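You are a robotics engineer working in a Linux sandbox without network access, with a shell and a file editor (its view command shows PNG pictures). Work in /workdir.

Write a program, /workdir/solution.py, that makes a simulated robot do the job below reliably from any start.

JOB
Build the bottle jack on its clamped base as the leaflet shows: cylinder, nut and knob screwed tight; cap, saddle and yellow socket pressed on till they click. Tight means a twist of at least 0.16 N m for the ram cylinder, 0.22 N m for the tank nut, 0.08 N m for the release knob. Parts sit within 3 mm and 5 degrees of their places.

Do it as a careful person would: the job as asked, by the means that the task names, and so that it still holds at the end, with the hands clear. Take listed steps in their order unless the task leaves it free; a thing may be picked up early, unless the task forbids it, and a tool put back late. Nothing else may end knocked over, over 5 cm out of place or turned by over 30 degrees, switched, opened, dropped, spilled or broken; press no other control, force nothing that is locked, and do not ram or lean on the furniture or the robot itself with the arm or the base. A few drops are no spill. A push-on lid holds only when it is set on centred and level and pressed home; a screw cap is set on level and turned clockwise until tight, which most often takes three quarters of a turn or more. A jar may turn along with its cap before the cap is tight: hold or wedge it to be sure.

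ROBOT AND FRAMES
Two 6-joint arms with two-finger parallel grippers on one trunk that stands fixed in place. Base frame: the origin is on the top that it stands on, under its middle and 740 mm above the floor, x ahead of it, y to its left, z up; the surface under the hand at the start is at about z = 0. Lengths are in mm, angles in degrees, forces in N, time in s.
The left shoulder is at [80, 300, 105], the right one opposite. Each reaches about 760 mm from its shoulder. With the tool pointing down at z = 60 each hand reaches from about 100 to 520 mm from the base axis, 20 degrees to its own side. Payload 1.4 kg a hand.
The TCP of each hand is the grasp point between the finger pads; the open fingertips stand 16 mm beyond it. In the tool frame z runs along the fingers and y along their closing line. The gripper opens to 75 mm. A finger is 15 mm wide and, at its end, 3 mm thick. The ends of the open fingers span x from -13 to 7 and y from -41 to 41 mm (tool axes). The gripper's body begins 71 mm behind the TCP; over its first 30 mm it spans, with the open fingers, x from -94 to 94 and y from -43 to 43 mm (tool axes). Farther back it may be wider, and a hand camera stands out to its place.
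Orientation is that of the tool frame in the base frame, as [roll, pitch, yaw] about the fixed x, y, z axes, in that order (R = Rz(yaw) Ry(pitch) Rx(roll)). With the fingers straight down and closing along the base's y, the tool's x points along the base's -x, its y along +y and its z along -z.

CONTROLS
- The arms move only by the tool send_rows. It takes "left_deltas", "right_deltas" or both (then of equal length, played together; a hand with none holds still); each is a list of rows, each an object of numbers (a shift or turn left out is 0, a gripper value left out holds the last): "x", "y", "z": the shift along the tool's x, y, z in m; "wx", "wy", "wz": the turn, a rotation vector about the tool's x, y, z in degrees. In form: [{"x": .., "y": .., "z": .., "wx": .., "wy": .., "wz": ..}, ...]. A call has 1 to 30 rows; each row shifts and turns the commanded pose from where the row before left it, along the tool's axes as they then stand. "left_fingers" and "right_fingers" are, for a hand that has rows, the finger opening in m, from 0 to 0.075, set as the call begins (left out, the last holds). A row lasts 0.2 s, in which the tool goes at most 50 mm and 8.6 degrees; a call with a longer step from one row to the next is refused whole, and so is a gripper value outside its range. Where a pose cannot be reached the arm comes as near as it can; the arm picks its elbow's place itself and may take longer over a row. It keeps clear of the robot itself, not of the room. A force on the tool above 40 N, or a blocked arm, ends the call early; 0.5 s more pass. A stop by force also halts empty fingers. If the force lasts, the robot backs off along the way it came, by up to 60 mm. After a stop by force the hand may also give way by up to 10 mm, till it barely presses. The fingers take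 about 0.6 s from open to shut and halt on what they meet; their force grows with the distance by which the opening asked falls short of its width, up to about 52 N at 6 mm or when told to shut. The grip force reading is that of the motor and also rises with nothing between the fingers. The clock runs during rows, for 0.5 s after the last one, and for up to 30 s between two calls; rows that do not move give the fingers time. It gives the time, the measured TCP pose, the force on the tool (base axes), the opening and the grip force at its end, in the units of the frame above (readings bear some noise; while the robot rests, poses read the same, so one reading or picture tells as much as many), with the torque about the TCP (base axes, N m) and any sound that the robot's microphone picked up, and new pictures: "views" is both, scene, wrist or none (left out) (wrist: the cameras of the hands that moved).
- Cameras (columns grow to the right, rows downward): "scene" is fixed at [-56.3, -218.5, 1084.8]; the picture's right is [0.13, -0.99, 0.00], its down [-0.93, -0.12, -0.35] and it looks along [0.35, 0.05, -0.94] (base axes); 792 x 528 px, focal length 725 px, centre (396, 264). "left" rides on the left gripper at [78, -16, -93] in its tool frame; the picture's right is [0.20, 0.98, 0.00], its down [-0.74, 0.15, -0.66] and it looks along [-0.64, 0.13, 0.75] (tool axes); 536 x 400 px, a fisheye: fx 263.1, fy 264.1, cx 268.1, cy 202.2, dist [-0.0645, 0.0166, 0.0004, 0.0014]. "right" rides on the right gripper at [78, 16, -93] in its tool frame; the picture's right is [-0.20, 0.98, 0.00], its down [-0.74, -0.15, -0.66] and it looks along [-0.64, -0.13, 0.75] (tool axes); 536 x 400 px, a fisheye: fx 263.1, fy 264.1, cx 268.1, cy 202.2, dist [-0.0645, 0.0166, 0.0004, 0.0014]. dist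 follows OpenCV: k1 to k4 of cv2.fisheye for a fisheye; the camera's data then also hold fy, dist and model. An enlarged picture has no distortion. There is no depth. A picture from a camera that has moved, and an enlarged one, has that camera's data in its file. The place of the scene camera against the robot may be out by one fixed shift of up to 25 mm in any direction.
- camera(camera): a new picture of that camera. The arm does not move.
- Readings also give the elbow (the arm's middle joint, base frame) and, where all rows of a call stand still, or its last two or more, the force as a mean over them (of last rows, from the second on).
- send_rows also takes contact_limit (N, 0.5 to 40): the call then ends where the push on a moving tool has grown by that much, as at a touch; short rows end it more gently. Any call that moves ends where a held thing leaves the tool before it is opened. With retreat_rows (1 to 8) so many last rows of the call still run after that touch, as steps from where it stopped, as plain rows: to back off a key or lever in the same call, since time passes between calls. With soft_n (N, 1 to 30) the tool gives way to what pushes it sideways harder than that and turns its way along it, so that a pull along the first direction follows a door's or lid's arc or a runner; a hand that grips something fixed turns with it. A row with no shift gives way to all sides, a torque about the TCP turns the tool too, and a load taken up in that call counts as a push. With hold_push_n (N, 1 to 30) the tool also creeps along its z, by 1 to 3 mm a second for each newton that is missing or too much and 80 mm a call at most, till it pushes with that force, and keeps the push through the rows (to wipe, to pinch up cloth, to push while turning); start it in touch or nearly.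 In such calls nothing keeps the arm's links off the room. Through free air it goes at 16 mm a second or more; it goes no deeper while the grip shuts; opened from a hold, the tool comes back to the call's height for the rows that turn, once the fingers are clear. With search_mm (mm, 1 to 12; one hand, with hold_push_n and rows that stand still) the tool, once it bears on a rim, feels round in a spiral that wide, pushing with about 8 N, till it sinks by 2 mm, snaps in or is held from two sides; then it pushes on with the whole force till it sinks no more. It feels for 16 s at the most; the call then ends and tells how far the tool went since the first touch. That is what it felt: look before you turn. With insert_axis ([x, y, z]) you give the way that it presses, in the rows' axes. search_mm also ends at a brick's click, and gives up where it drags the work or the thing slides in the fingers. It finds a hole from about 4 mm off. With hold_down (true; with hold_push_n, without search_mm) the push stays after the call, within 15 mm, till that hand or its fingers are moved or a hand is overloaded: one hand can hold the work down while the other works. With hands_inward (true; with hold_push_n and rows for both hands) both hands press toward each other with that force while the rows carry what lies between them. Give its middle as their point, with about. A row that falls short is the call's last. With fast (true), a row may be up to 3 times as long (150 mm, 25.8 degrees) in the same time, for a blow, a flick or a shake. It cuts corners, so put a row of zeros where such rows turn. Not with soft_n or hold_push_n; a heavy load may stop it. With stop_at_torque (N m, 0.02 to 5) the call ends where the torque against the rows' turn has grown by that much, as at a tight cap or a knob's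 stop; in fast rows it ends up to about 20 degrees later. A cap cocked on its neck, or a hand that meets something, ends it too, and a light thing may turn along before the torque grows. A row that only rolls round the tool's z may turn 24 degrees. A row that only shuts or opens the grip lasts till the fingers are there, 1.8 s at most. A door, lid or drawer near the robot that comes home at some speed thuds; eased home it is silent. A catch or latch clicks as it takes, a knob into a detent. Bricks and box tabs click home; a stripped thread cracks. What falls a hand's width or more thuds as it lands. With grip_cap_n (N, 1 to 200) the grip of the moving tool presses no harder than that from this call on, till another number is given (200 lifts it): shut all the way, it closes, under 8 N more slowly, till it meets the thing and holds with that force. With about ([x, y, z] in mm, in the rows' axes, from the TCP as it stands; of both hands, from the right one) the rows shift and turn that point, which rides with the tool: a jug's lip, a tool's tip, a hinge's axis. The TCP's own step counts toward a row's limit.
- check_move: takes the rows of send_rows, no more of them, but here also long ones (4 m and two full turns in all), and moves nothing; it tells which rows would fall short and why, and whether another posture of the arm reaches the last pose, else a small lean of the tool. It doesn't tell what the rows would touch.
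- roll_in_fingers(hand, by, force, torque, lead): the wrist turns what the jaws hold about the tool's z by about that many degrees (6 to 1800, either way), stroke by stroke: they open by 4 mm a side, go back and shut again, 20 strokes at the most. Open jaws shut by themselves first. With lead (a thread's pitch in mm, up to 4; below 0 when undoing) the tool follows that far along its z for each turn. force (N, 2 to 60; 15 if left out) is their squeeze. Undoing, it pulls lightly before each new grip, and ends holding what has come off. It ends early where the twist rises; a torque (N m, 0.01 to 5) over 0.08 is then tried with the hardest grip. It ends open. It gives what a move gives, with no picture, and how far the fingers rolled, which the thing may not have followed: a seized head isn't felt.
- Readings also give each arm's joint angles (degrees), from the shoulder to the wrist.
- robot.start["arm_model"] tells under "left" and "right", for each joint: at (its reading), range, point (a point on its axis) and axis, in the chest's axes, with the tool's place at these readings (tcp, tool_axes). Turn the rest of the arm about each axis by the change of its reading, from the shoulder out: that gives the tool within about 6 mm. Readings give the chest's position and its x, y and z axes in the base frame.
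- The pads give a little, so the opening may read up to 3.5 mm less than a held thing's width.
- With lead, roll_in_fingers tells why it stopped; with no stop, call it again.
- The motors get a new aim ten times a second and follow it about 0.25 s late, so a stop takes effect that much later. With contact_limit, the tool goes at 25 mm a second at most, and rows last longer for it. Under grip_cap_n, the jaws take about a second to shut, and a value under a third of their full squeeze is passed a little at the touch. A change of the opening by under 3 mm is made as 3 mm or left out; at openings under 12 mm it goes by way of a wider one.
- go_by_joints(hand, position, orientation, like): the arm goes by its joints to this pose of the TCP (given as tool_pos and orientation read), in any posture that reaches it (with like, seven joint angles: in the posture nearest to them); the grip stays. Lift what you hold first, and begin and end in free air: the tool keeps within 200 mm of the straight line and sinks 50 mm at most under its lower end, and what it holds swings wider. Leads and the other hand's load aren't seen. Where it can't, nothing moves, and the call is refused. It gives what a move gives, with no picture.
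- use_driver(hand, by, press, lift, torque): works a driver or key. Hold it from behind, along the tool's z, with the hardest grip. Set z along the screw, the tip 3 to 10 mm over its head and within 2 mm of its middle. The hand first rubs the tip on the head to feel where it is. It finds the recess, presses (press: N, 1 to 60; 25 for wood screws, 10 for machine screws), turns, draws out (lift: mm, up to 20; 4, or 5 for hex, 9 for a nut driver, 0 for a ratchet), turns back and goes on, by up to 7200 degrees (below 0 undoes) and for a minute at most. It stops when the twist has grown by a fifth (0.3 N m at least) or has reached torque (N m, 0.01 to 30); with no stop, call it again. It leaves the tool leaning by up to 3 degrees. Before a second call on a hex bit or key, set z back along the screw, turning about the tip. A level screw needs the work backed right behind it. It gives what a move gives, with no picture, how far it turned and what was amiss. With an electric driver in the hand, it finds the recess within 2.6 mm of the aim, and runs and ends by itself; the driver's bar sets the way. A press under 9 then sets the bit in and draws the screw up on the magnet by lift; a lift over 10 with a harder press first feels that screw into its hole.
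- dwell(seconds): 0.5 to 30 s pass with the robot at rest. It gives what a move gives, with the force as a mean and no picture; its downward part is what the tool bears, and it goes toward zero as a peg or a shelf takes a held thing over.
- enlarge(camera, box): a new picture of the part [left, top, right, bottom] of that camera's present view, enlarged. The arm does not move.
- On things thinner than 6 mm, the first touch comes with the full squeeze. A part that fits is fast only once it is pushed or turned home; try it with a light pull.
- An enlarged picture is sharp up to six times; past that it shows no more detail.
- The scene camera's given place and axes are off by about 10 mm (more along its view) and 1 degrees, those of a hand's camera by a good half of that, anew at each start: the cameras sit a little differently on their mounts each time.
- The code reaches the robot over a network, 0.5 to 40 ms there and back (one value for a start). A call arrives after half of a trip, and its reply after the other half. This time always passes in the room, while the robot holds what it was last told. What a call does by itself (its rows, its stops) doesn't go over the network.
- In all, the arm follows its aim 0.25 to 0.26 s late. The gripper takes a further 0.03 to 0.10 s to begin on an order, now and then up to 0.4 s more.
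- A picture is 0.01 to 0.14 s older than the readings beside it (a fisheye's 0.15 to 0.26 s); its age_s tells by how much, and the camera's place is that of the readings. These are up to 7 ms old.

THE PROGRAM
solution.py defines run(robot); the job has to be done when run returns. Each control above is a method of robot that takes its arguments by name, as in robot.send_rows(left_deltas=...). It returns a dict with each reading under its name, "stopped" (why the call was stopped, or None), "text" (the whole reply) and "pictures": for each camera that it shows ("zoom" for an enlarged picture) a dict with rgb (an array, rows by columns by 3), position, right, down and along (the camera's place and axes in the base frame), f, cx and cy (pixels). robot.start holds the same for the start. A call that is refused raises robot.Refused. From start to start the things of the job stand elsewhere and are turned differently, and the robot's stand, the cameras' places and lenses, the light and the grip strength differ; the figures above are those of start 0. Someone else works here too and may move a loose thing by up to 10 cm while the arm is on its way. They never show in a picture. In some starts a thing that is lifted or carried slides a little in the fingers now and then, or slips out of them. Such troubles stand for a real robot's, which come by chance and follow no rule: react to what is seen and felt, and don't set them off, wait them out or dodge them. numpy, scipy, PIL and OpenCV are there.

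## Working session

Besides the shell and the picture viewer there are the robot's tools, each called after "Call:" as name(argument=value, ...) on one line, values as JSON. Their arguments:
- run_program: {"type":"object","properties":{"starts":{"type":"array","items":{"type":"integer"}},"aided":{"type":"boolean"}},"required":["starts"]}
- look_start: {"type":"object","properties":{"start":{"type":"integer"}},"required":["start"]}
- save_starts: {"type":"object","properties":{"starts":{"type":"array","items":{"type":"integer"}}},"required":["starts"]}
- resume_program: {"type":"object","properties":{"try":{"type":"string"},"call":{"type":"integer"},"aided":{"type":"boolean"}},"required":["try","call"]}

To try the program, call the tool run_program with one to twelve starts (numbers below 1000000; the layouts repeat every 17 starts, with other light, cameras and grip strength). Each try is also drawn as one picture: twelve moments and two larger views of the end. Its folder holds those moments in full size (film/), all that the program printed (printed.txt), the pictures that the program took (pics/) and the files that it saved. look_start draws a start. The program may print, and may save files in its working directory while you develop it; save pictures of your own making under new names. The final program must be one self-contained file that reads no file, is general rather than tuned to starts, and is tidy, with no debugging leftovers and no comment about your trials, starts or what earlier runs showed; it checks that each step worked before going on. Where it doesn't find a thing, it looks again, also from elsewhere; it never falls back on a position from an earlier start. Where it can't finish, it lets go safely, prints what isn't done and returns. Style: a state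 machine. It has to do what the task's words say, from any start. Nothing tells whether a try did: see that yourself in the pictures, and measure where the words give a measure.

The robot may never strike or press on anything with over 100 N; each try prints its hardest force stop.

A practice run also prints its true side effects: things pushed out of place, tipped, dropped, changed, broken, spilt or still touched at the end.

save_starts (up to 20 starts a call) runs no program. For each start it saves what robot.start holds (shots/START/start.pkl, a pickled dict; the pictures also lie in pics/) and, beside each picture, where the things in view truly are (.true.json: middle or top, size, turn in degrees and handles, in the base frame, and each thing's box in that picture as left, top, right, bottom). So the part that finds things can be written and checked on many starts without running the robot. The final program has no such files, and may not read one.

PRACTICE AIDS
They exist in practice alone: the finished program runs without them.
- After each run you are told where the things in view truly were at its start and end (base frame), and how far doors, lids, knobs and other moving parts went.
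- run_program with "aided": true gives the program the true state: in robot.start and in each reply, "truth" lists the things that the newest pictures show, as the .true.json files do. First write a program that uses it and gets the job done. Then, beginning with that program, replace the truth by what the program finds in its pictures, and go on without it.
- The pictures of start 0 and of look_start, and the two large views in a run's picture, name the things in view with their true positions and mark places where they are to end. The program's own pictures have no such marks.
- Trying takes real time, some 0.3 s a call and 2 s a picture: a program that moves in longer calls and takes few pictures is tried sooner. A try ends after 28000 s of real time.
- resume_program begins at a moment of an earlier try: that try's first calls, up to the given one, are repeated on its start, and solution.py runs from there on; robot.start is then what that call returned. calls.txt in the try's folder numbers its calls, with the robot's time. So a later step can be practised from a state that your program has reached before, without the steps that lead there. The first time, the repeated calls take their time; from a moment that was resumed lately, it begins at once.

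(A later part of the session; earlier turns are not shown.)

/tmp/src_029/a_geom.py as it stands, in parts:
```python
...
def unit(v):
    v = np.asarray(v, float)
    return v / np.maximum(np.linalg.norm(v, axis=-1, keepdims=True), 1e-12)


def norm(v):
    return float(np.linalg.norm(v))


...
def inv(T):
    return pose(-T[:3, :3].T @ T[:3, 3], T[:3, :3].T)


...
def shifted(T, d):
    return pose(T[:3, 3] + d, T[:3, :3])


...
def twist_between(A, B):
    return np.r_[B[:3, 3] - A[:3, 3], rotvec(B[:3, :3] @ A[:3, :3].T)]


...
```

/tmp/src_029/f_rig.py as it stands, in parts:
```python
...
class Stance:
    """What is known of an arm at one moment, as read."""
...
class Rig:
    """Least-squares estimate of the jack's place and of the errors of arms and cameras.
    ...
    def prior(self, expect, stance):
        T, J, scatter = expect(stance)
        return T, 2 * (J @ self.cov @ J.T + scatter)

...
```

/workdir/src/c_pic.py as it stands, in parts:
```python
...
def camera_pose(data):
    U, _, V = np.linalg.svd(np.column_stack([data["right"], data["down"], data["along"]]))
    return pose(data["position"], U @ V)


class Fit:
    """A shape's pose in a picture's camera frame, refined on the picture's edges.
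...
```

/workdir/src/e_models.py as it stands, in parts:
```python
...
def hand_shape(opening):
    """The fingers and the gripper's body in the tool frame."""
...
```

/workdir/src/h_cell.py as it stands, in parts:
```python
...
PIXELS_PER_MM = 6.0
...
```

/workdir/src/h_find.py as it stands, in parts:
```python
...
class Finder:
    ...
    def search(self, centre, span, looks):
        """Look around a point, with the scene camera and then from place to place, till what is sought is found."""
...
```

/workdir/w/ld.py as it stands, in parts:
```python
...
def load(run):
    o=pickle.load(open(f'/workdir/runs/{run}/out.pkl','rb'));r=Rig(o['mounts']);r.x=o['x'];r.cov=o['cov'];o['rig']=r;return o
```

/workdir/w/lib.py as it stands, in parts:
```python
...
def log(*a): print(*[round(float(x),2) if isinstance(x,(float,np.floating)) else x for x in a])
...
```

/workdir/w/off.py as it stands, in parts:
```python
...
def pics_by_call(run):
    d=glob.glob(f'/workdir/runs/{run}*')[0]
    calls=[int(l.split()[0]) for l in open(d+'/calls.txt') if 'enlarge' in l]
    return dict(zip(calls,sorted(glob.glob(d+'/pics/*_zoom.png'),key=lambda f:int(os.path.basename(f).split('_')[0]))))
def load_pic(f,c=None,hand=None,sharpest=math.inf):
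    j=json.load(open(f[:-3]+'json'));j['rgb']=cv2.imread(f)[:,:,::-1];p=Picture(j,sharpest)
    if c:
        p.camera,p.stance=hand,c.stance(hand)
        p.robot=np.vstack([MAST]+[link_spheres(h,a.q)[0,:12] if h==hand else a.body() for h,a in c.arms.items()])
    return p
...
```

```bash
cd /workdir/w; cat > a30.py <<'EOF'
from off import *
import re,time,sys
cases=[]
for d in sorted(glob.glob('/workdir/runs/0[23]*_start*')):
    if not os.path.exists(d+'/log.txt') or not os.path.exists(d+'/rec.pkl') or not os.path.isdir(d+'/pics'): continue
    run=os.path.basename(d)
    L=[l for l in open(d+'/log.txt') if re.search(r'\] fingers ',l)]
    if not L: continue
    recs={};f=open(d+'/rec.pkl','rb')
    try:
        while 1: r=pickle.load(f);recs[r[0]]=r
    except EOFError: pass
    P=pics_by_call(run)
    st=sorted(glob.glob(d+'/state_*.pkl'));S=pickle.load(open(st[0],'rb')) if st else None
    done=set()
    for l in L:
        m=re.match(r'\[(\d+)\|.*fingers (\w+) ([\d.]+) ([\d.]+)',l);n,h,o,s=int(m[1]),m[2],float(m[3]),float(m[4])
        if (h,o>50) in done or n not in P: continue
        done.add((h,o>50))
        r=[v for k,v in recs.items() if k<=n and v[1]==h][-1]
        j=json.load(open(P[n][:-3]+'json'))
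        mount=inv(r[3])@camera_pose(j)
        true=None
        if S:
            mount=S['mounts'][h];rig=Rig(S['mounts']);rig.x=S['x'];true=inv(rig.mount(h))
        cases.append((run,n,h,o,s,P[n],mount,true))
pickle.dump(cases,open('fing.pkl','wb'));print(len(cases))
EOF
python3 a30.py
cat > a31.py <<'EOF'
from off import *
import time,sys
cases=pickle.load(open('fing.pkl','rb'))
mode=sys.argv[1];res=[]
t0=time.time()
for run,n,h,o,s,f,mount,true in cases:
    p=load_pic(f,sharpest=PIXELS_PER_MM*120)
    rig=Rig({h:mount});guess,cov=rig.prior(rig.expect_fingers,Stance(h,np.zeros(6)))
    nearer = unit(guess[:3, 3]) * min(6.0, math.sqrt(cov[2, 2]))
    if mode=='old':
        fit=Fit(p,hand_shape(o),guess,cov).search([shifted(guess, nearer * k) for k in (0, -1, 1)], 5)
    elif mode=='a':
        fit=Fit(p,hand_shape(o),guess,cov).search([shifted(guess, nearer * k/2) for k in sorted(range(-5,6),key=abs)], 8)
    e=twist_between(true,fit.T) if true is not None else np.zeros(6)
    res.append((o,fit.score,norm(e[:3]),norm(e[3:])))
    if fit.score<0.76 or norm(e[:3])>2: print(run,n,h,o,s,round(fit.score,2),twist_between(guess,fit.T).round(1),e.round(1))
r=np.array(res);print(len(r),(time.time()-t0)/len(r),'bad25',((r[:,0]<50)&(r[:,1]<.72)).sum(),'bad75',((r[:,0]>50)&(r[:,1]<.72)).sum())
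EOF
(python3 a31.py old > o1.txt &  python3 a31.py a > o2.txt; wait); tail -n 45 o1.txt; echo; cat o2.txt
```

```text
342
024_start100 14 left 24.7 0.59 0.91 [ 7.  -1.4 13.6  0.2  0.   0.1] [ 1.4 -2.1 -1.  -0.5 -1.4  1.5]
024_start100 18 left 75.1 0.43 0.94 [ 7.  -1.4 13.9  0.3  0.3  0. ] [ 1.4 -2.  -0.6 -0.5 -1.1  1.4]
025_start103 38 right 24.7 0.88 0.49 [ -0.5   0.7 -10.6  -1.4  -4.6   1. ] [ 2.2  4.6 -0.3 -2.  -4.8  1. ]
026_start111 27 right 24.9 0.58 0.58 [-3.9  2.3  4.  -2.  -3.3  0. ] [ 0.5 -1.2 -0.  -2.  -2.9 -0.2]
026_start116 11 left 24.8 0.52 0.52 [-3.6  5.5  3.  -0.6 -1.5  0.5] [ 0.6 -1.1 -0.7 -0.9 -2.   0.2]
029_start127 28 right 24.8 0.75 0.75 [-6.4  7.9 -4.1  0.4 -0.6  0.2] [-0.  -0.1 -0.5 -0.6 -0.1 -0.1]
029_start129 10 left 25.5 0.55 0.55 [ 2.1  5.9 -8.8 -1.5  0.  -0.9] [ -2.1   1.4 -16.   -1.4   0.3  -0.7]
030_start206 27 right 25.3 0.64 0.64 [  4.2  -3.8 -12.    1.5   0.5   0.2] [-0.3  0.4  0.8  1.3  1.   0.5]
031_start124 14 left 25.1 0.5 0.5 [-0.2 -2.5 -6.5 -1.1  2.7 -0.8] [-1.4  3.  -0.5 -1.6  3.3 -0.8]
031_start131 24 left 25.2 0.38 0.38 [-5.2  1.3 15.5  0.6 -1.6  0.1] [ 1.1 -4.1  4.2  1.3 -1.6  0.2]
032_start142 35 right 24.8 0.42 0.42 [-4.7 -3.3  7.3 -1.1 -5.   1. ] [ 1.1  2.4  6.3 -1.  -4.7  0.8]
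032_start142 47 right 75.2 0.91 0.45 [-4.3 -3.9  3.7  1.8 -0.8 -2.7] [ 1.5  1.8  2.7  1.9 -0.6 -2.9]
032_start144 14 left 74.6 0.84 0.62 [ 4.3  1.2  1.5 -2.3  1.6  1.7] [-0.7 -1.6 -0.6 -2.7  1.6  1.6]
032_start147 10 left 24.5 0.33 0.33 [-4.1  3.   2.9  0.8 -2.3 -0.4] [ 1.6 -5.4  6.8  1.  -3.2  0.2]
032_start150 27 right 24.8 0.3 0.34 [  0.7   4.8 -10.7   0.8  -0.2  -0.4] [ -3.9  -2.5 -15.3   0.9   0.1   0. ]
034_start156 14 left 25.2 0.49 0.49 [ 5.8  6.7 -8.4 -1.6  0.8 -0.6] [-1.5  0.5 -9.  -1.3  0.8 -0.4]
034_start160 10 left 24.6 0.55 0.55 [ 6.2  2.1  6.1 -1.9  6.  -1.1] [-0.9  3.2  9.7 -2.2  5.2 -0.8]
034_start162 10 left 24.5 0.4 0.4 [ 1.8 -3.3 12.5  0.6  0.5  1. ] [-3.1 -0.4 20.2  0.6  0.2  1. ]
034_start162 29 right 24.5 0.54 0.54 [ 1.   6.2  4.1 -3.8 -2.9 -0.5] [ 0.3 -2.5  4.2 -3.6 -2.7 -0.2]
034_start163 36 right 74.4 0.9 0.48 [ -6.4   7.9 -10.2  -0.7  -0.6  -0.2] [  4.5   7.3 -10.8  -0.5  -0.9   0.1]
034_start164 28 right 24.9 0.43 0.43 [-1.8 -3.8 17.8  0.2 -0.5 -0.9] [ 3.8 -1.  27.9  0.3 -0.5 -0.3]
035_start167 30 right 24.6 0.57 0.57 [-7.2  5.7 -2.8 -1.7 -4.6  1.2] [ 0.1  1.7  4.2 -1.7 -3.3  0.2]
035_start167 35 right 74.8 0.43 0.94 [-8.5  2.3 -7.1 -0.3 -0.4 -0.3] [-1.2 -1.7 -0.  -0.3  0.9 -1.3]
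035_start169 13 left 25.0 0.44 0.45 [ 2.4  0.3 -9.2  0.3  2.5 -1.5] [-2.3  8.4 -4.6  0.2  2.2 -1.4]
035_start169 25 left 74.9 0.92 0.46 [ 4.   1.3 -6.4  0.6 -0.9 -1.1] [-0.7  9.3 -1.8  0.6 -1.3 -1. ]
035_start170 27 right 25.2 0.58 0.59 [-4.9  2.9 -9.  -0.8 -5.8  1.1] [0. 0. 0. 0. 0. 0.]
342 0.048978909414414074 bad25 18 bad75 4

024_start100 14 left 24.7 0.59 0.5 [  2.7   7.5 -12.2  -0.6   1.   -1. ] [ -2.9   6.8 -26.8  -1.4  -0.4   0.5]
024_start100 18 left 75.1 0.43 0.94 [ 7.  -1.4 13.9  0.2  0.3  0. ] [ 1.4 -2.  -0.6 -0.5 -1.1  1.4]
032_start142 35 right 24.8 0.42 0.42 [-4.7 -3.3  7.3 -1.1 -5.   1. ] [ 1.1  2.4  6.3 -1.  -4.7  0.8]
032_start142 47 right 75.2 0.91 0.46 [-4.3 -3.9  3.7  1.8 -0.9 -2.7] [ 1.5  1.8  2.7  1.9 -0.6 -2.9]
032_start144 14 left 74.6 0.84 0.62 [ 4.3  1.2  1.5 -2.3  1.6  1.7] [-0.7 -1.6 -0.6 -2.7  1.6  1.6]
032_start147 10 left 24.5 0.33 0.33 [-4.1  3.   2.8  0.8 -2.3 -0.4] [ 1.7 -5.4  6.8  0.9 -3.2  0.1]
032_start150 27 right 24.8 0.3 0.33 [ 2.5 -2.2 18.2 -0.3  0.8 -0.7] [-2.2 -9.5 13.7 -0.2  1.1 -0.3]
034_start160 10 left 24.6 0.55 0.55 [ 6.2  2.   6.1 -1.8  6.  -1.1] [-0.9  3.2  9.7 -2.1  5.2 -0.8]
034_start162 29 right 24.5 0.54 0.59 [ 0.9  6.9  3.3 -2.2 -2.5 -0.8] [ 0.2 -1.8  3.4 -2.  -2.2 -0.5]
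034_start163 32 right 24.8 0.92 0.48 [-9.8  0.6 14.8 -0.1 -0.  -0.5] [ 1.1  0.  14.3  0.1 -0.2 -0.2]
034_start163 36 right 74.4 0.9 0.57 [-8.7 -0.   8.8  1.1 -1.6 -0.8] [ 2.2 -0.6  8.2  1.3 -1.8 -0.5]
034_start164 28 right 24.9 0.43 0.43 [-1.8 -3.8 17.8  0.2 -0.5 -0.9] [ 3.8 -1.  27.9  0.3 -0.5 -0.3]
035_start167 30 right 24.6 0.57 0.57 [-7.2  5.7 -2.8 -1.7 -4.6  1.2] [ 0.1  1.7  4.2 -1.7 -3.3  0.2]
035_start167 35 right 74.8 0.43 0.94 [-8.5  2.3 -7.1 -0.3 -0.4 -0.3] [-1.2 -1.7 -0.  -0.3  0.9 -1.3]
035_start169 13 left 25.0 0.44 0.45 [ 2.4  0.3 -9.2  0.3  2.5 -1.5] [-2.3  8.4 -4.6  0.2  2.2 -1.4]
035_start169 25 left 74.9 0.92 0.44 [ 3.7  1.6 -6.6  0.2 -0.4 -0.8] [-1.   9.6 -2.   0.1 -0.8 -0.7]
035_start170 27 right 25.2 0.58 0.59 [-4.9  2.9 -8.9 -0.8 -5.8  1.1] [0. 0. 0. 0. 0. 0.]
342 0.08177206948486684 bad25 11 bad75 4
```

```bash
cd /workdir/w; python3 - <<'EOF'
s=open('a31.py').read()
s=s.replace("    e=twist","""    elif mode=='b':
        fit=max((Fit(p,hand_shape(o),guess,cov).search([shifted(guess, nearer * k/2)], 4) for k in range(-6,7)),key=Fit.merit)
    elif mode=='c':
        rng=np.random.default_rng(0)
        fit=max((Fit(p,hand_shape(o),guess,cov).search([shifted(guess, nearer * k/1.5)], 8) for k in range(-5,6)),key=Fit.merit)
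    e=twist""")
open('a31.py','w').write(s)
EOF
(python3 a31.py b > o1.txt &  python3 a31.py c > o2.txt; wait); tail -n 45 o1.txt; echo; cat o2.txt
```

```text
024_start100 14 left 24.7 0.59 0.91 [ 7.  -1.4 13.6  0.2  0.   0.1] [ 1.4 -2.1 -1.  -0.5 -1.4  1.5]
024_start100 18 left 75.1 0.43 0.94 [ 7.  -1.4 13.9  0.3  0.3  0. ] [ 1.4 -2.  -0.6 -0.5 -1.1  1.4]
034_start160 10 left 24.6 0.55 0.63 [  5.6   0.4 -12.9   1.1   0.6  -0.8] [-1.4  1.6 -9.3  0.9 -0.1 -0.5]
034_start162 29 right 24.5 0.54 0.59 [ 0.9  6.9  3.3 -2.2 -2.5 -0.8] [ 0.2 -1.8  3.4 -2.  -2.2 -0.5]
034_start163 36 right 74.4 0.9 0.57 [-8.7 -0.   8.8  1.1 -1.6 -0.8] [ 2.2 -0.6  8.2  1.3 -1.8 -0.5]
034_start164 28 right 24.9 0.43 0.45 [-3.7 -3.   3.2  0.6 -1.7 -0.5] [ 1.8 -0.2 13.3  0.7 -1.7  0.1]
035_start167 30 right 24.6 0.57 0.91 [-8.6  2.  -7.6 -0.3 -0.5 -0.3] [-1.3 -2.  -0.5 -0.2  0.9 -1.4]
035_start167 35 right 74.8 0.43 0.94 [-8.5  2.3 -7.1 -0.3 -0.4 -0.3] [-1.2 -1.7 -0.  -0.3  0.9 -1.3]
035_start169 13 left 25.0 0.44 0.45 [ 2.4  0.3 -9.2  0.3  2.5 -1.5] [-2.3  8.4 -4.6  0.2  2.2 -1.4]
342 0.2950791462123045 bad25 4 bad75 1

024_start100 14 left 24.7 0.59 0.91 [ 7.  -1.4 13.6  0.2  0.   0.1] [ 1.4 -2.1 -1.  -0.5 -1.4  1.5]
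024_start100 18 left 75.1 0.43 0.94 [ 7.  -1.4 13.9  0.2  0.3  0. ] [ 1.4 -2.  -0.6 -0.5 -1.1  1.4]
034_start156 14 left 25.2 0.49 0.65 [ 7.2  6.   4.1 -1.4  0.8 -1.2] [-0.1 -0.2  3.5 -1.1  0.8 -1. ]
034_start160 10 left 24.6 0.55 0.63 [  5.6   0.4 -12.9   1.1   0.6  -0.8] [-1.4  1.6 -9.4  0.8 -0.2 -0.5]
035_start167 30 right 24.6 0.57 0.91 [-8.6  2.  -7.6 -0.3 -0.4 -0.3] [-1.3 -2.  -0.5 -0.2  0.9 -1.4]
035_start167 35 right 74.8 0.43 0.94 [-8.5  2.3 -7.1 -0.3 -0.4 -0.3] [-1.2 -1.7 -0.  -0.3  0.9 -1.3]
035_start169 13 left 25.0 0.44 0.45 [ 2.4  0.1 -8.5 -0.1  3.  -1.4] [-2.3  8.1 -3.9 -0.1  2.7 -1.3]
342 0.2654012420721221 bad25 3 bad75 0
```

```bash
cd /workdir; grep -n "rack\|ram\|plunger" runs/035_start173/log.txt | cut -c1-230 | head -50
```

```text
58:[52|93|8] examine scene rack [391.75  96.54  -0.85] [(0.59, 0.75, 0.9, 0), (0.4, 0.71, 0.93, 0)]
59:[52|93|8] found rack [390.89  97.05   0.  ] 90.62
62:[54|99|9] sight scene ram 0.76 0.18 0.72 [-12.53  -0.8   -0.76  -0.05  -0.13   0.2 ] 0.4
63:[54|99|9] found ram [384.6   96.78   6.  ] 90.62
64:[55|100|9] sight scene plunger 0.13 -0.01 0.53 [-0.81 -0.14 -0.09 -0.04  0.02  0.  ] 0.23
82:[65|131|15] sight right plunger 0.16 -0.01 0.53 [ 1.27 -0.02  0.16  0.03  0.01 -0.02] 0.25
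83:[66|135|16] examine right plunger [ 347.84 -271.12    5.64] [(0.25, 0.4, 0.43, 90), (0.2, 0.41, 0.62, 90), (0.2, 0.07, 0.81, 90), (0.16, 0.1, 0.93, 90)]
91:[72|152|19] examine right plunger [300.14  45.31   0.84] [(0.25, 0.39, 1.0, 0), (0.24, 0.21, 0.55, 90), (0.19, 0.36, 0.97, 90), (0.23, 0.23, 0.68, 90), (0.15, 0.31, 0.84, 90)]
101:[80|177|24] examine left plunger [ 313.16 -142.87   -0.22] [(0.21, 0.52, 1.0, 0), (0.23, 0.36, 0.92, 90), (0.16, 0.34, 0.86, 90)]
102:[81|178|24] examine left plunger [ 511.99 -252.42    6.67] [(0.26, 0.37, 1.0, 90), (0.21, 0.41, 0.94, 90)]
105:[84|188|25] examine left plunger [ 303.33 -168.54    6.23] [(0.23, 0.4, 0.81, 90), (0.27, 0.2, 0.36, 90), (0.21, 0.39, 0.91, 90), (0.18, -0.06, 0.31, 90)]
106:[85|190|26] examine left plunger [333.94  75.92   6.79] [(0.4, 0.19, 0.11, 90), (0.16, 0.11, 0.66, 90), (0.12, 0.14, 0.11, 90), (0.14, 0.02, 0.54, 90), (0.15, -0.01, 0.23, 90)]
109:[88|197|26] sight left plunger 0.14 -0.03 0.54 [ 0.78  1.61 -0.34  0.01  0.09  0.02] 0.3
110:[89|199|27] examine left plunger [395.39 139.33   5.91] [(0.26, 0.51, 0.95, 90), (0.15, 0.49, 0.86, 90), (0.15, 0.48, 1.0, 90)]
114:[93|209|27] sight right plunger 0.15 0.03 0.52 [ 0.8  -0.29  0.06  0.01  0.01 -0.03] 0.29
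115:[94|211|28] examine right plunger [ 226.53 -307.12    6.33] [(0.37, 0.23, 0.52, 90), (0.27, 0.21, 0.47, 90), (0.24, -0.08, 1.0, 0)]
116:[95|213|28] examine right plunger [ 400.57 -303.28    5.79] [(0.2, 0.46, 0.58, 90), (0.21, 0.43, 0.66, 90), (0.2, 0.09, 0.9, 90), (0.16, -0.01, 0.85, 90)]
119:[98|220|29] examine right plunger [ 6.57 64.25  6.49] [(0.17, 0.44, 0.91, 90), (0.18, 0.41, 1.0, 90), (0.16, 0.44, 0.9, 90), (0.14, 0.4, 0.97, 90), (0.18, 0.18, 0.98, 90)]
120:[99|222|30] examine right plunger [104.32 314.18   5.28] [(0.19, 0.57, 1.0, 90), (0.2, 0.56, 1.0, 90), (0.17, 0.41, 0.78, 0)]
127:[108|244|32] examine right plunger [ 228.45 -301.85    5.84] [(0.31, 0.23, 0.58, 90), (0.25, 0.04, 0.53, 90)]
131:[112|251|32] sight left plunger 0.17 0.1 0.54 [ 6.55  6.62 -0.96  0.06  0.    0.12] 0.44
132:[113|252|33] examine left plunger [456.1  139.97   5.95] [(0.22, 0.51, 0.92, 90), (0.19, 0.51, 0.92, 90)]
135:[116|257|33] sight left plunger 0.18 -0.02 0.58 [-0.04 -0.41  0.03 -0.05 -0.03 -0.02] 0.25
136:[117|259|34] examine left plunger [ 268.08 -167.9     6.5 ] [(0.29, 0.2, 0.46, 90), (0.24, 0.41, 0.84, 0), (0.21, 0.33, 0.89, 90), (0.21, 0.26, 0.84, 90), (0.17, 0.26, 0.77, 90)]
138:[119|262|35] examine scene plunger [ 308.91 -112.21    5.89] [(0.23, 0.38, 0.87, 90), (0.22, 0.34, 0.85, 90), (0.17, 0.27, 0.56, 90), (0.18, 0.03, 1.0, 90)]
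139:[120|263|36] examine scene plunger [ 392.31 -790.76    4.69] [(0.3, 0.38, 1.0, 90), (0.26, 0.38, 1.0, 90)]
622:[522|785|63] SNAPSHOT ram 522
623:[522|785|63] STATE locate ram
626:[526|794|64] examine left ram [384.45  93.67  -0.07] [(0.58, 0.31, 0.74, 0), (0.27, 0.31, 0.11, 90), (0.32, 0.06, 0.52, 90), (0.0, -0.01, 0.0, 90), (0.0, -0.03, 0.0, 90)]
627:[526|794|64] locate ram left [(0.92, [381.0, 98.0, 6.0], 0), (0.78, [384.0, 94.0, 0.0], 0), (0.45, [339.0, -24.0, 12.0], 90), (0.45, [471.0, 78.0, 12.0], 90)]
629:[528|798|65] examine left ram [359.52  31.27  11.29] [(0.27, 0.14, 0.28, 90), (0.2, 0.33, 0.61, 90), (0.14, -0.02, 0.52, 90), (0.0, 0.02, 0.0, 90)]
630:[528|800|66] locate ram left [(0.92, [384.0, 97.0, 6.0], 0), (0.72, [391.0, 103.0, 0.0], 0), (0.45, [339.0, -24.0, 12.0], 90), (0.45, [471.0, 78.0, 12.0], 90)]
631:[528|800|66] STATE plan ram
632:[528|801|67] PLAN ram -1.83 [('right', 40, np.float64(131.0), [374.0, -55.0, 18.0], 0, 0)] False
633:[528|801|67] STATE take ram
637:[532|811|67] sight right ram 0.59 0.07 0.72 [ 0.38  0.63  0.35  0.   -0.03  0.  ] 0.27
639:[534|813|68] sight right ram 0.5 0.04 0.7 [-0.99  0.9  -0.09  0.04  0.04  0.08] 0.29
643:[538|817|68] sight right ram 0.54 0.09 0.6 [ 0.27 -0.12  0.13  0.05  0.16 -0.02] 0.34
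653:[545|828|68] held ram 0.65 0.16 0.88 [-0.33  0.04 -0.02 -0.04  0.08 -0.08] 0.42
657:[546|830|68] held ram 0.66 0.16 0.88 [-0.32  0.03 -0.   -0.06  0.08 -0.09] 0.42
658:[546|830|68] STATE carry ram
663:[548|838|68] held ram 0.67 0.06 0.88 [ 0.01  0.09 -0.01  0.03 -0.01 -0.37] 0.46
667:[549|840|68] held ram 0.67 0.05 0.88 [ 0.05  0.09 -0.01  0.04 -0.01 -0.37] 0.46
675:[554|847|69] held ram 0.69 0.02 0.87 [ 0.1  -0.18 -0.02 -0.11 -0.06  0.06] 0.45
704:[581|870|69] held ram 0.43 0.09 0.4 [ 0.04 -0.09  0.03 -0.02 -0.   -0.  ] 0.46
706:[581|870|69] STATE fasten ram
710:[584|874|69] STATE check ram
712:[586|876|70] sight right ram 0.44 0.07 0.57 [-0.95  4.1  -0.2   1.11  1.53  1.99] 0.42
713:[586|876|70] CHECK ram [-0.95  4.1  -0.2   1.11  1.53  1.99]
717:[590|883|70] sight left ram 0.69 0.17 0.55 [ 0.31 -0.35 -0.16  0.27  0.5  -0.21] 0.47
```

```bash
cd /workdir; grep -h "found rack" runs/0[23]*/log.txt | wc -l; for f in runs/03[1245]*/log.txt; do echo "$(basename $(dirname $f)) $(grep -m1 'examine .* rack' $f | cut -c1-150) | $(grep -m1 'found rack' $f | cut -d' ' -f2-)"; done | sed 's/np.float64//g' | cut -c1-230
```

```text
85
031_start124 [62|156|18] examine right rack [350.95 248.87   0.67] [(0.81, 0.91, 1.0, 0), (0.53, 0.91, 1.0, 0)] | found rack [351.17 249.21   0.  ] -119.15
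031_start126 [47|102|8] examine scene rack [395.94 207.76  -0.73] [(0.82, 0.58, 0.59, 0), (0.69, 0.57, 0.63, 0), (0.19, 0.38, 0.85, 0), (0.16, 0.32, 0.92, 0), (0.1 | found rack [395.23 208.14   0.  ] -106.74
031_start128 [43|96|8] examine scene rack [386.62 429.01  -0.62] [(0.86, 0.91, 1.0, 0), (0.63, 0.91, 1.0, 0)] | found rack [386.25 428.35   0.  ] -105.69
031_start131 [69|175|19] examine right rack [275.2  144.13   0.73] [(0.83, 0.61, 0.72, 0), (0.56, 0.63, 0.74, 0), (0.26, 0.39, 1.0, 0), (0.14, 0.53, 0.93, 0)] | found rack [275.42 144.81   0.  ] -71.48
031_start132 [46|107|8] examine scene rack [317.53 152.57  -0.56] [(0.81, 0.91, 1.0, 0), (0.56, 0.91, 1.0, 0)] | found rack [317.4  152.41   0.  ] -83.41
031_start134 [60|149|15] examine left rack [421.63 220.6    0.67] [(0.51, 0.73, 0.93, 0), (0.32, 0.61, 0.97, 0), (0.24, 0.44, 0.93, 0), (0.21, 0.43, 0.96, 0)] | found rack [424.1  217.33   0.  ] -76.26
031_start135 [40|90|8] examine scene rack [ 457.02 -120.73   -0.13] [(0.83, 0.65, 0.73, 0), (0.29, 0.61, 0.83, 0), (0.31, 0.5, 0.96, 0)] | found rack [ 456.95 -120.84    0.  ] -68.17
031_start136 [52|112|9] examine scene rack [340.08 183.46  -0.54] [(0.87, 0.6, 0.65, 0), (0.46, 0.61, 0.91, 0), (0.21, 0.49, 0.78, 0), (0.22, 0.42, 0.75, 0), (0.19 | found rack [339.4  183.82   0.  ] -57.73
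031_start138 [42|98|9] examine scene rack [409.99   0.52  -0.21] [(0.8, 0.89, 1.0, 0), (0.56, 0.89, 1.0, 0)] | found rack [409.87   0.59   0.  ] -81.98
031_start139 [44|104|8] examine scene rack [391.11  98.56  -0.37] [(0.69, 0.59, 0.91, 0), (0.44, 0.67, 1.0, 0), (0.32, 0.48, 0.96, 0), (0.2, 0.62, 1.0, 0), (0.2, 0 | found rack [390.99  97.97   0.  ] -89.3
031_start140 [67|152|16] examine left rack [396.29 311.18  -0.32] [(0.74, 0.87, 0.99, 0), (0.5, 0.87, 0.99, 0)] | found rack [396.09 311.07   0.  ] -91.03
031_start146 [61|145|19] examine left rack [367.41 378.95   0.02] [(0.78, 0.84, 1.0, 0), (0.54, 0.84, 1.0, 0)] | found rack [367.42 378.96   0.  ] -78.37
032_start141 [43|92|6] examine scene rack [350.86 247.46   0.21] [(0.83, 0.92, 1.0, 0), (0.55, 0.92, 1.0, 0)] | found rack [350.95 247.6    0.  ] -119.15
032_start142 [58|117|10] examine left rack [283.56 207.18  -0.25] [(0.79, 0.89, 1.0, 0), (0.51, 0.89, 1.0, 0)] | found rack [283.46 207.12   0.  ] -90.24
032_start143 [51|115|14] examine right rack [395.33 211.72   1.51] [(0.85, 0.93, 1.0, 0), (0.62, 0.93, 1.0, 0)] | found rack [396.66 213.26   0.  ] -106.83
032_start144 [42|93|7] examine scene rack [414.96 131.8   -0.47] [(0.81, 0.89, 1.0, 0), (0.55, 0.89, 1.0, 0)] | found rack [414.79 131.68   0.  ] -92.95
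032_start145 [48|97|7] examine scene rack [386.09 429.41  -0.26] [(0.86, 0.91, 1.0, 0), (0.61, 0.92, 1.0, 0)] | found rack [385.88 429.12   0.  ] -105.6
032_start147 [44|92|8] examine scene rack [410.48 152.85  -0.12] [(0.78, 0.89, 1.0, 0), (0.52, 0.89, 1.0, 0)] | found rack [410.44 152.89   0.  ] -95.45
032_start148 [40|93|8] examine scene rack [ 321.83 -302.22    0.  ] [(0.22, 0.55, 1.0, 0), (0.18, 0.49, 1.0, 0), (0.18, 0.43, 1.0, 0), (0.2, 0.34, 1.0, 0), (0.15,  | found rack [275.88 143.73   0.  ] -71.32
032_start149 [55|113|11] examine scene rack [319.11 152.96  -0.84] [(0.74, 0.81, 0.98, 0), (0.5, 0.81, 0.98, 0)] | found rack [318.7  152.32   0.  ] -83.5
032_start150 [47|93|7] examine scene rack [362.78 267.39  -0.89] [(0.63, 0.61, 0.88, 0), (0.41, 0.62, 0.9, 0)] | found rack [362.44 267.48   0.  ] -113.2
032_start151 [52|119|15] examine right rack [422.21 219.85   0.39] [(0.76, 0.92, 1.0, 0), (0.56, 0.92, 1.0, 0)] | found rack [422.36 220.29   0.  ] -76.32
032_start152 [43|93|9] examine scene rack [ 455.6  -123.35   -0.51] [(0.82, 0.88, 1.0, 0), (0.57, 0.88, 1.0, 0)] | found rack [ 455.37 -123.32    0.  ] -68.75
032_start153 [54|120|13] examine left rack [339.3  182.66   1.27] [(0.76, 0.89, 1.0, 0), (0.51, 0.89, 1.0, 0)] | found rack [339.77 182.38   0.  ] -57.71
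034_start154 [43|146|6] examine scene rack [710.04 228.12  -0.38] [(0.82, 0.91, 1.0, 0), (0.58, 0.91, 1.0, 0)] | found rack [709.68 227.96   0.  ] -137.42
034_start155 [44|156|6] examine scene rack [409.5    0.09  -0.73] [(0.81, 0.88, 1.0, 0), (0.57, 0.88, 1.0, 0)] | found rack [409.09   0.35   0.  ] -82.05
034_start156 [57|206|13] examine right rack [391.69  97.78   0.22] [(0.73, 0.87, 1.0, 0), (0.53, 0.87, 1.0, 0)] | found rack [391.85  97.85   0.  ] -89.51
034_start157 [48|183|7] examine scene rack [397.34 310.31  -1.28] [(0.78, 0.6, 0.63, 0), (0.56, 0.59, 0.65, 0), (0.26, 0.42, 0.65, 0), (0.21, 0.44, 0.71, 0), (0.19 | found rack [396.14 310.97   0.  ] -91.01
034_start158 [44|170|6] examine scene rack [350.58 247.83   0.4 ] [(0.75, 0.72, 0.95, 0), (0.54, 0.66, 0.96, 0)] | found rack [350.89 247.63   0.  ] -119.11
034_start159 [40|140|6] examine scene rack [284.86 208.9   -0.41] [(0.83, 0.89, 1.0, 0), (0.57, 0.89, 1.0, 0)] | found rack [284.7  208.61   0.  ] -90.25
034_start160 [45|155|6] examine scene rack [395.89 209.93  -0.84] [(0.87, 0.88, 1.0, 0), (0.62, 0.91, 1.0, 0), (0.29, 0.61, 1.0, 0), (0.25, 0.64, 1.0, 0)] | found rack [394.45 208.59   0.  ] -106.56
034_start161 [54|159|8] examine scene rack [417.8  127.61  -1.03] [(0.84, 0.79, 0.96, 0), (0.49, 0.77, 0.98, 1), (0.26, 0.6, 0.9, 0), (0.2, 0.56, 0.98, 0)] | found rack [415.57 129.46   0.  ] -93.2
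034_start162 [48|136|6] examine scene rack [385.89 428.51  -0.01] [(0.83, 0.91, 1.0, 0), (0.58, 0.91, 1.0, 0)] | found rack [385.89 428.5    0.  ] -105.54
034_start163 [54|177|12] examine left rack [364.72 380.75   0.1 ] [(0.79, 0.76, 0.95, 0), (0.54, 0.76, 0.91, 0)] | found rack [364.75 380.78   0.  ] -77.96
034_start164 [47|143|7] examine scene rack [411.18 154.54  -0.16] [(0.81, 0.91, 1.0, 0), (0.55, 0.91, 1.0, 0)] | found rack [411.11 154.48   0.  ] -95.28
034_start165 [55|165|10] examine right rack [277.52 142.96   0.74] [(0.75, 0.74, 0.9, 0), (0.54, 0.74, 0.86, 0)] | found rack [277.74 143.57   0.  ] -71.68
035_start166 [57|96|8] examine scene rack [318.14 152.44  -0.09] [(0.74, 0.88, 1.0, 0), (0.52, 0.88, 1.0, 0)] | found rack [318.11 152.43   0.  ] -83.45
035_start167 [59|116|14] examine right rack [365.31 267.1    1.12] [(0.89, 0.57, 0.62, 0), (0.68, 0.57, 0.61, 0), (0.26, 0.43, 0.89, 0), (0.17, 0.46, 0.91, 0)] | found rack [365.71 268.67   0.  ] -113.15
035_start168 [45|80|7] examine scene rack [422.75 222.08  -0.87] [(0.78, 0.87, 1.0, 0), (0.58, 0.87, 1.0, 0)] | found rack [422.4  222.04   0.  ] -76.06
035_start169 [66|122|14] examine right rack [ 454.3  -124.36   -0.33] [(0.66, 0.81, 1.0, 0), (0.5, 0.81, 1.0, 0)] | found rack [ 454.08 -124.43    0.  ] -68.75
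035_start170  | 
035_start171 [42|78|6] examine scene rack [709.26 229.22  -0.38] [(0.89, 0.91, 1.0, 0), (0.67, 0.91, 1.0, 0), (0.31, 0.82, 1.0, 0), (0.29, 0.83, 1.0, 0)] | found rack [708.61 228.93   0.  ] -137.51
035_start172 [50|106|13] examine right rack [409.31   1.32   0.5 ] [(0.76, 0.88, 1.0, 0), (0.51, 0.88, 1.0, 0)] | found rack [409.6    1.52   0.  ] -81.92
035_start173 [52|93|8] examine scene rack [391.75  96.54  -0.85] [(0.59, 0.75, 0.9, 0), (0.4, 0.71, 0.93, 0)] | found rack [390.89  97.05   0.  ] 90.62
035_start174 [65|129|15] examine left rack [396.42 311.99  -0.37] [(0.76, 0.84, 0.98, 0), (0.52, 0.84, 0.96, 0)] | found rack [396.2  311.87   0.  ] -90.86
035_start175 [44|81|6] examine scene rack [350.02 248.37   0.25] [(0.81, 0.92, 1.0, 0), (0.54, 0.92, 1.0, 0)] | found rack [350.12 248.56   0.  ] -119.1
035_start176 [42|76|7] examine scene rack [284.06 208.35  -0.1 ] [(0.82, 0.89, 1.0, 0), (0.56, 0.89, 1.0, 0)] | found rack [284.01 208.29   0.  ] -90.17
035_start177 [59|115|14] examine left rack [398.31 208.01   0.6 ] [(0.76, 0.88, 1.0, 0), (0.51, 0.89, 1.0, 0)] | found rack [398.68 208.1    0.  ] -106.57
```

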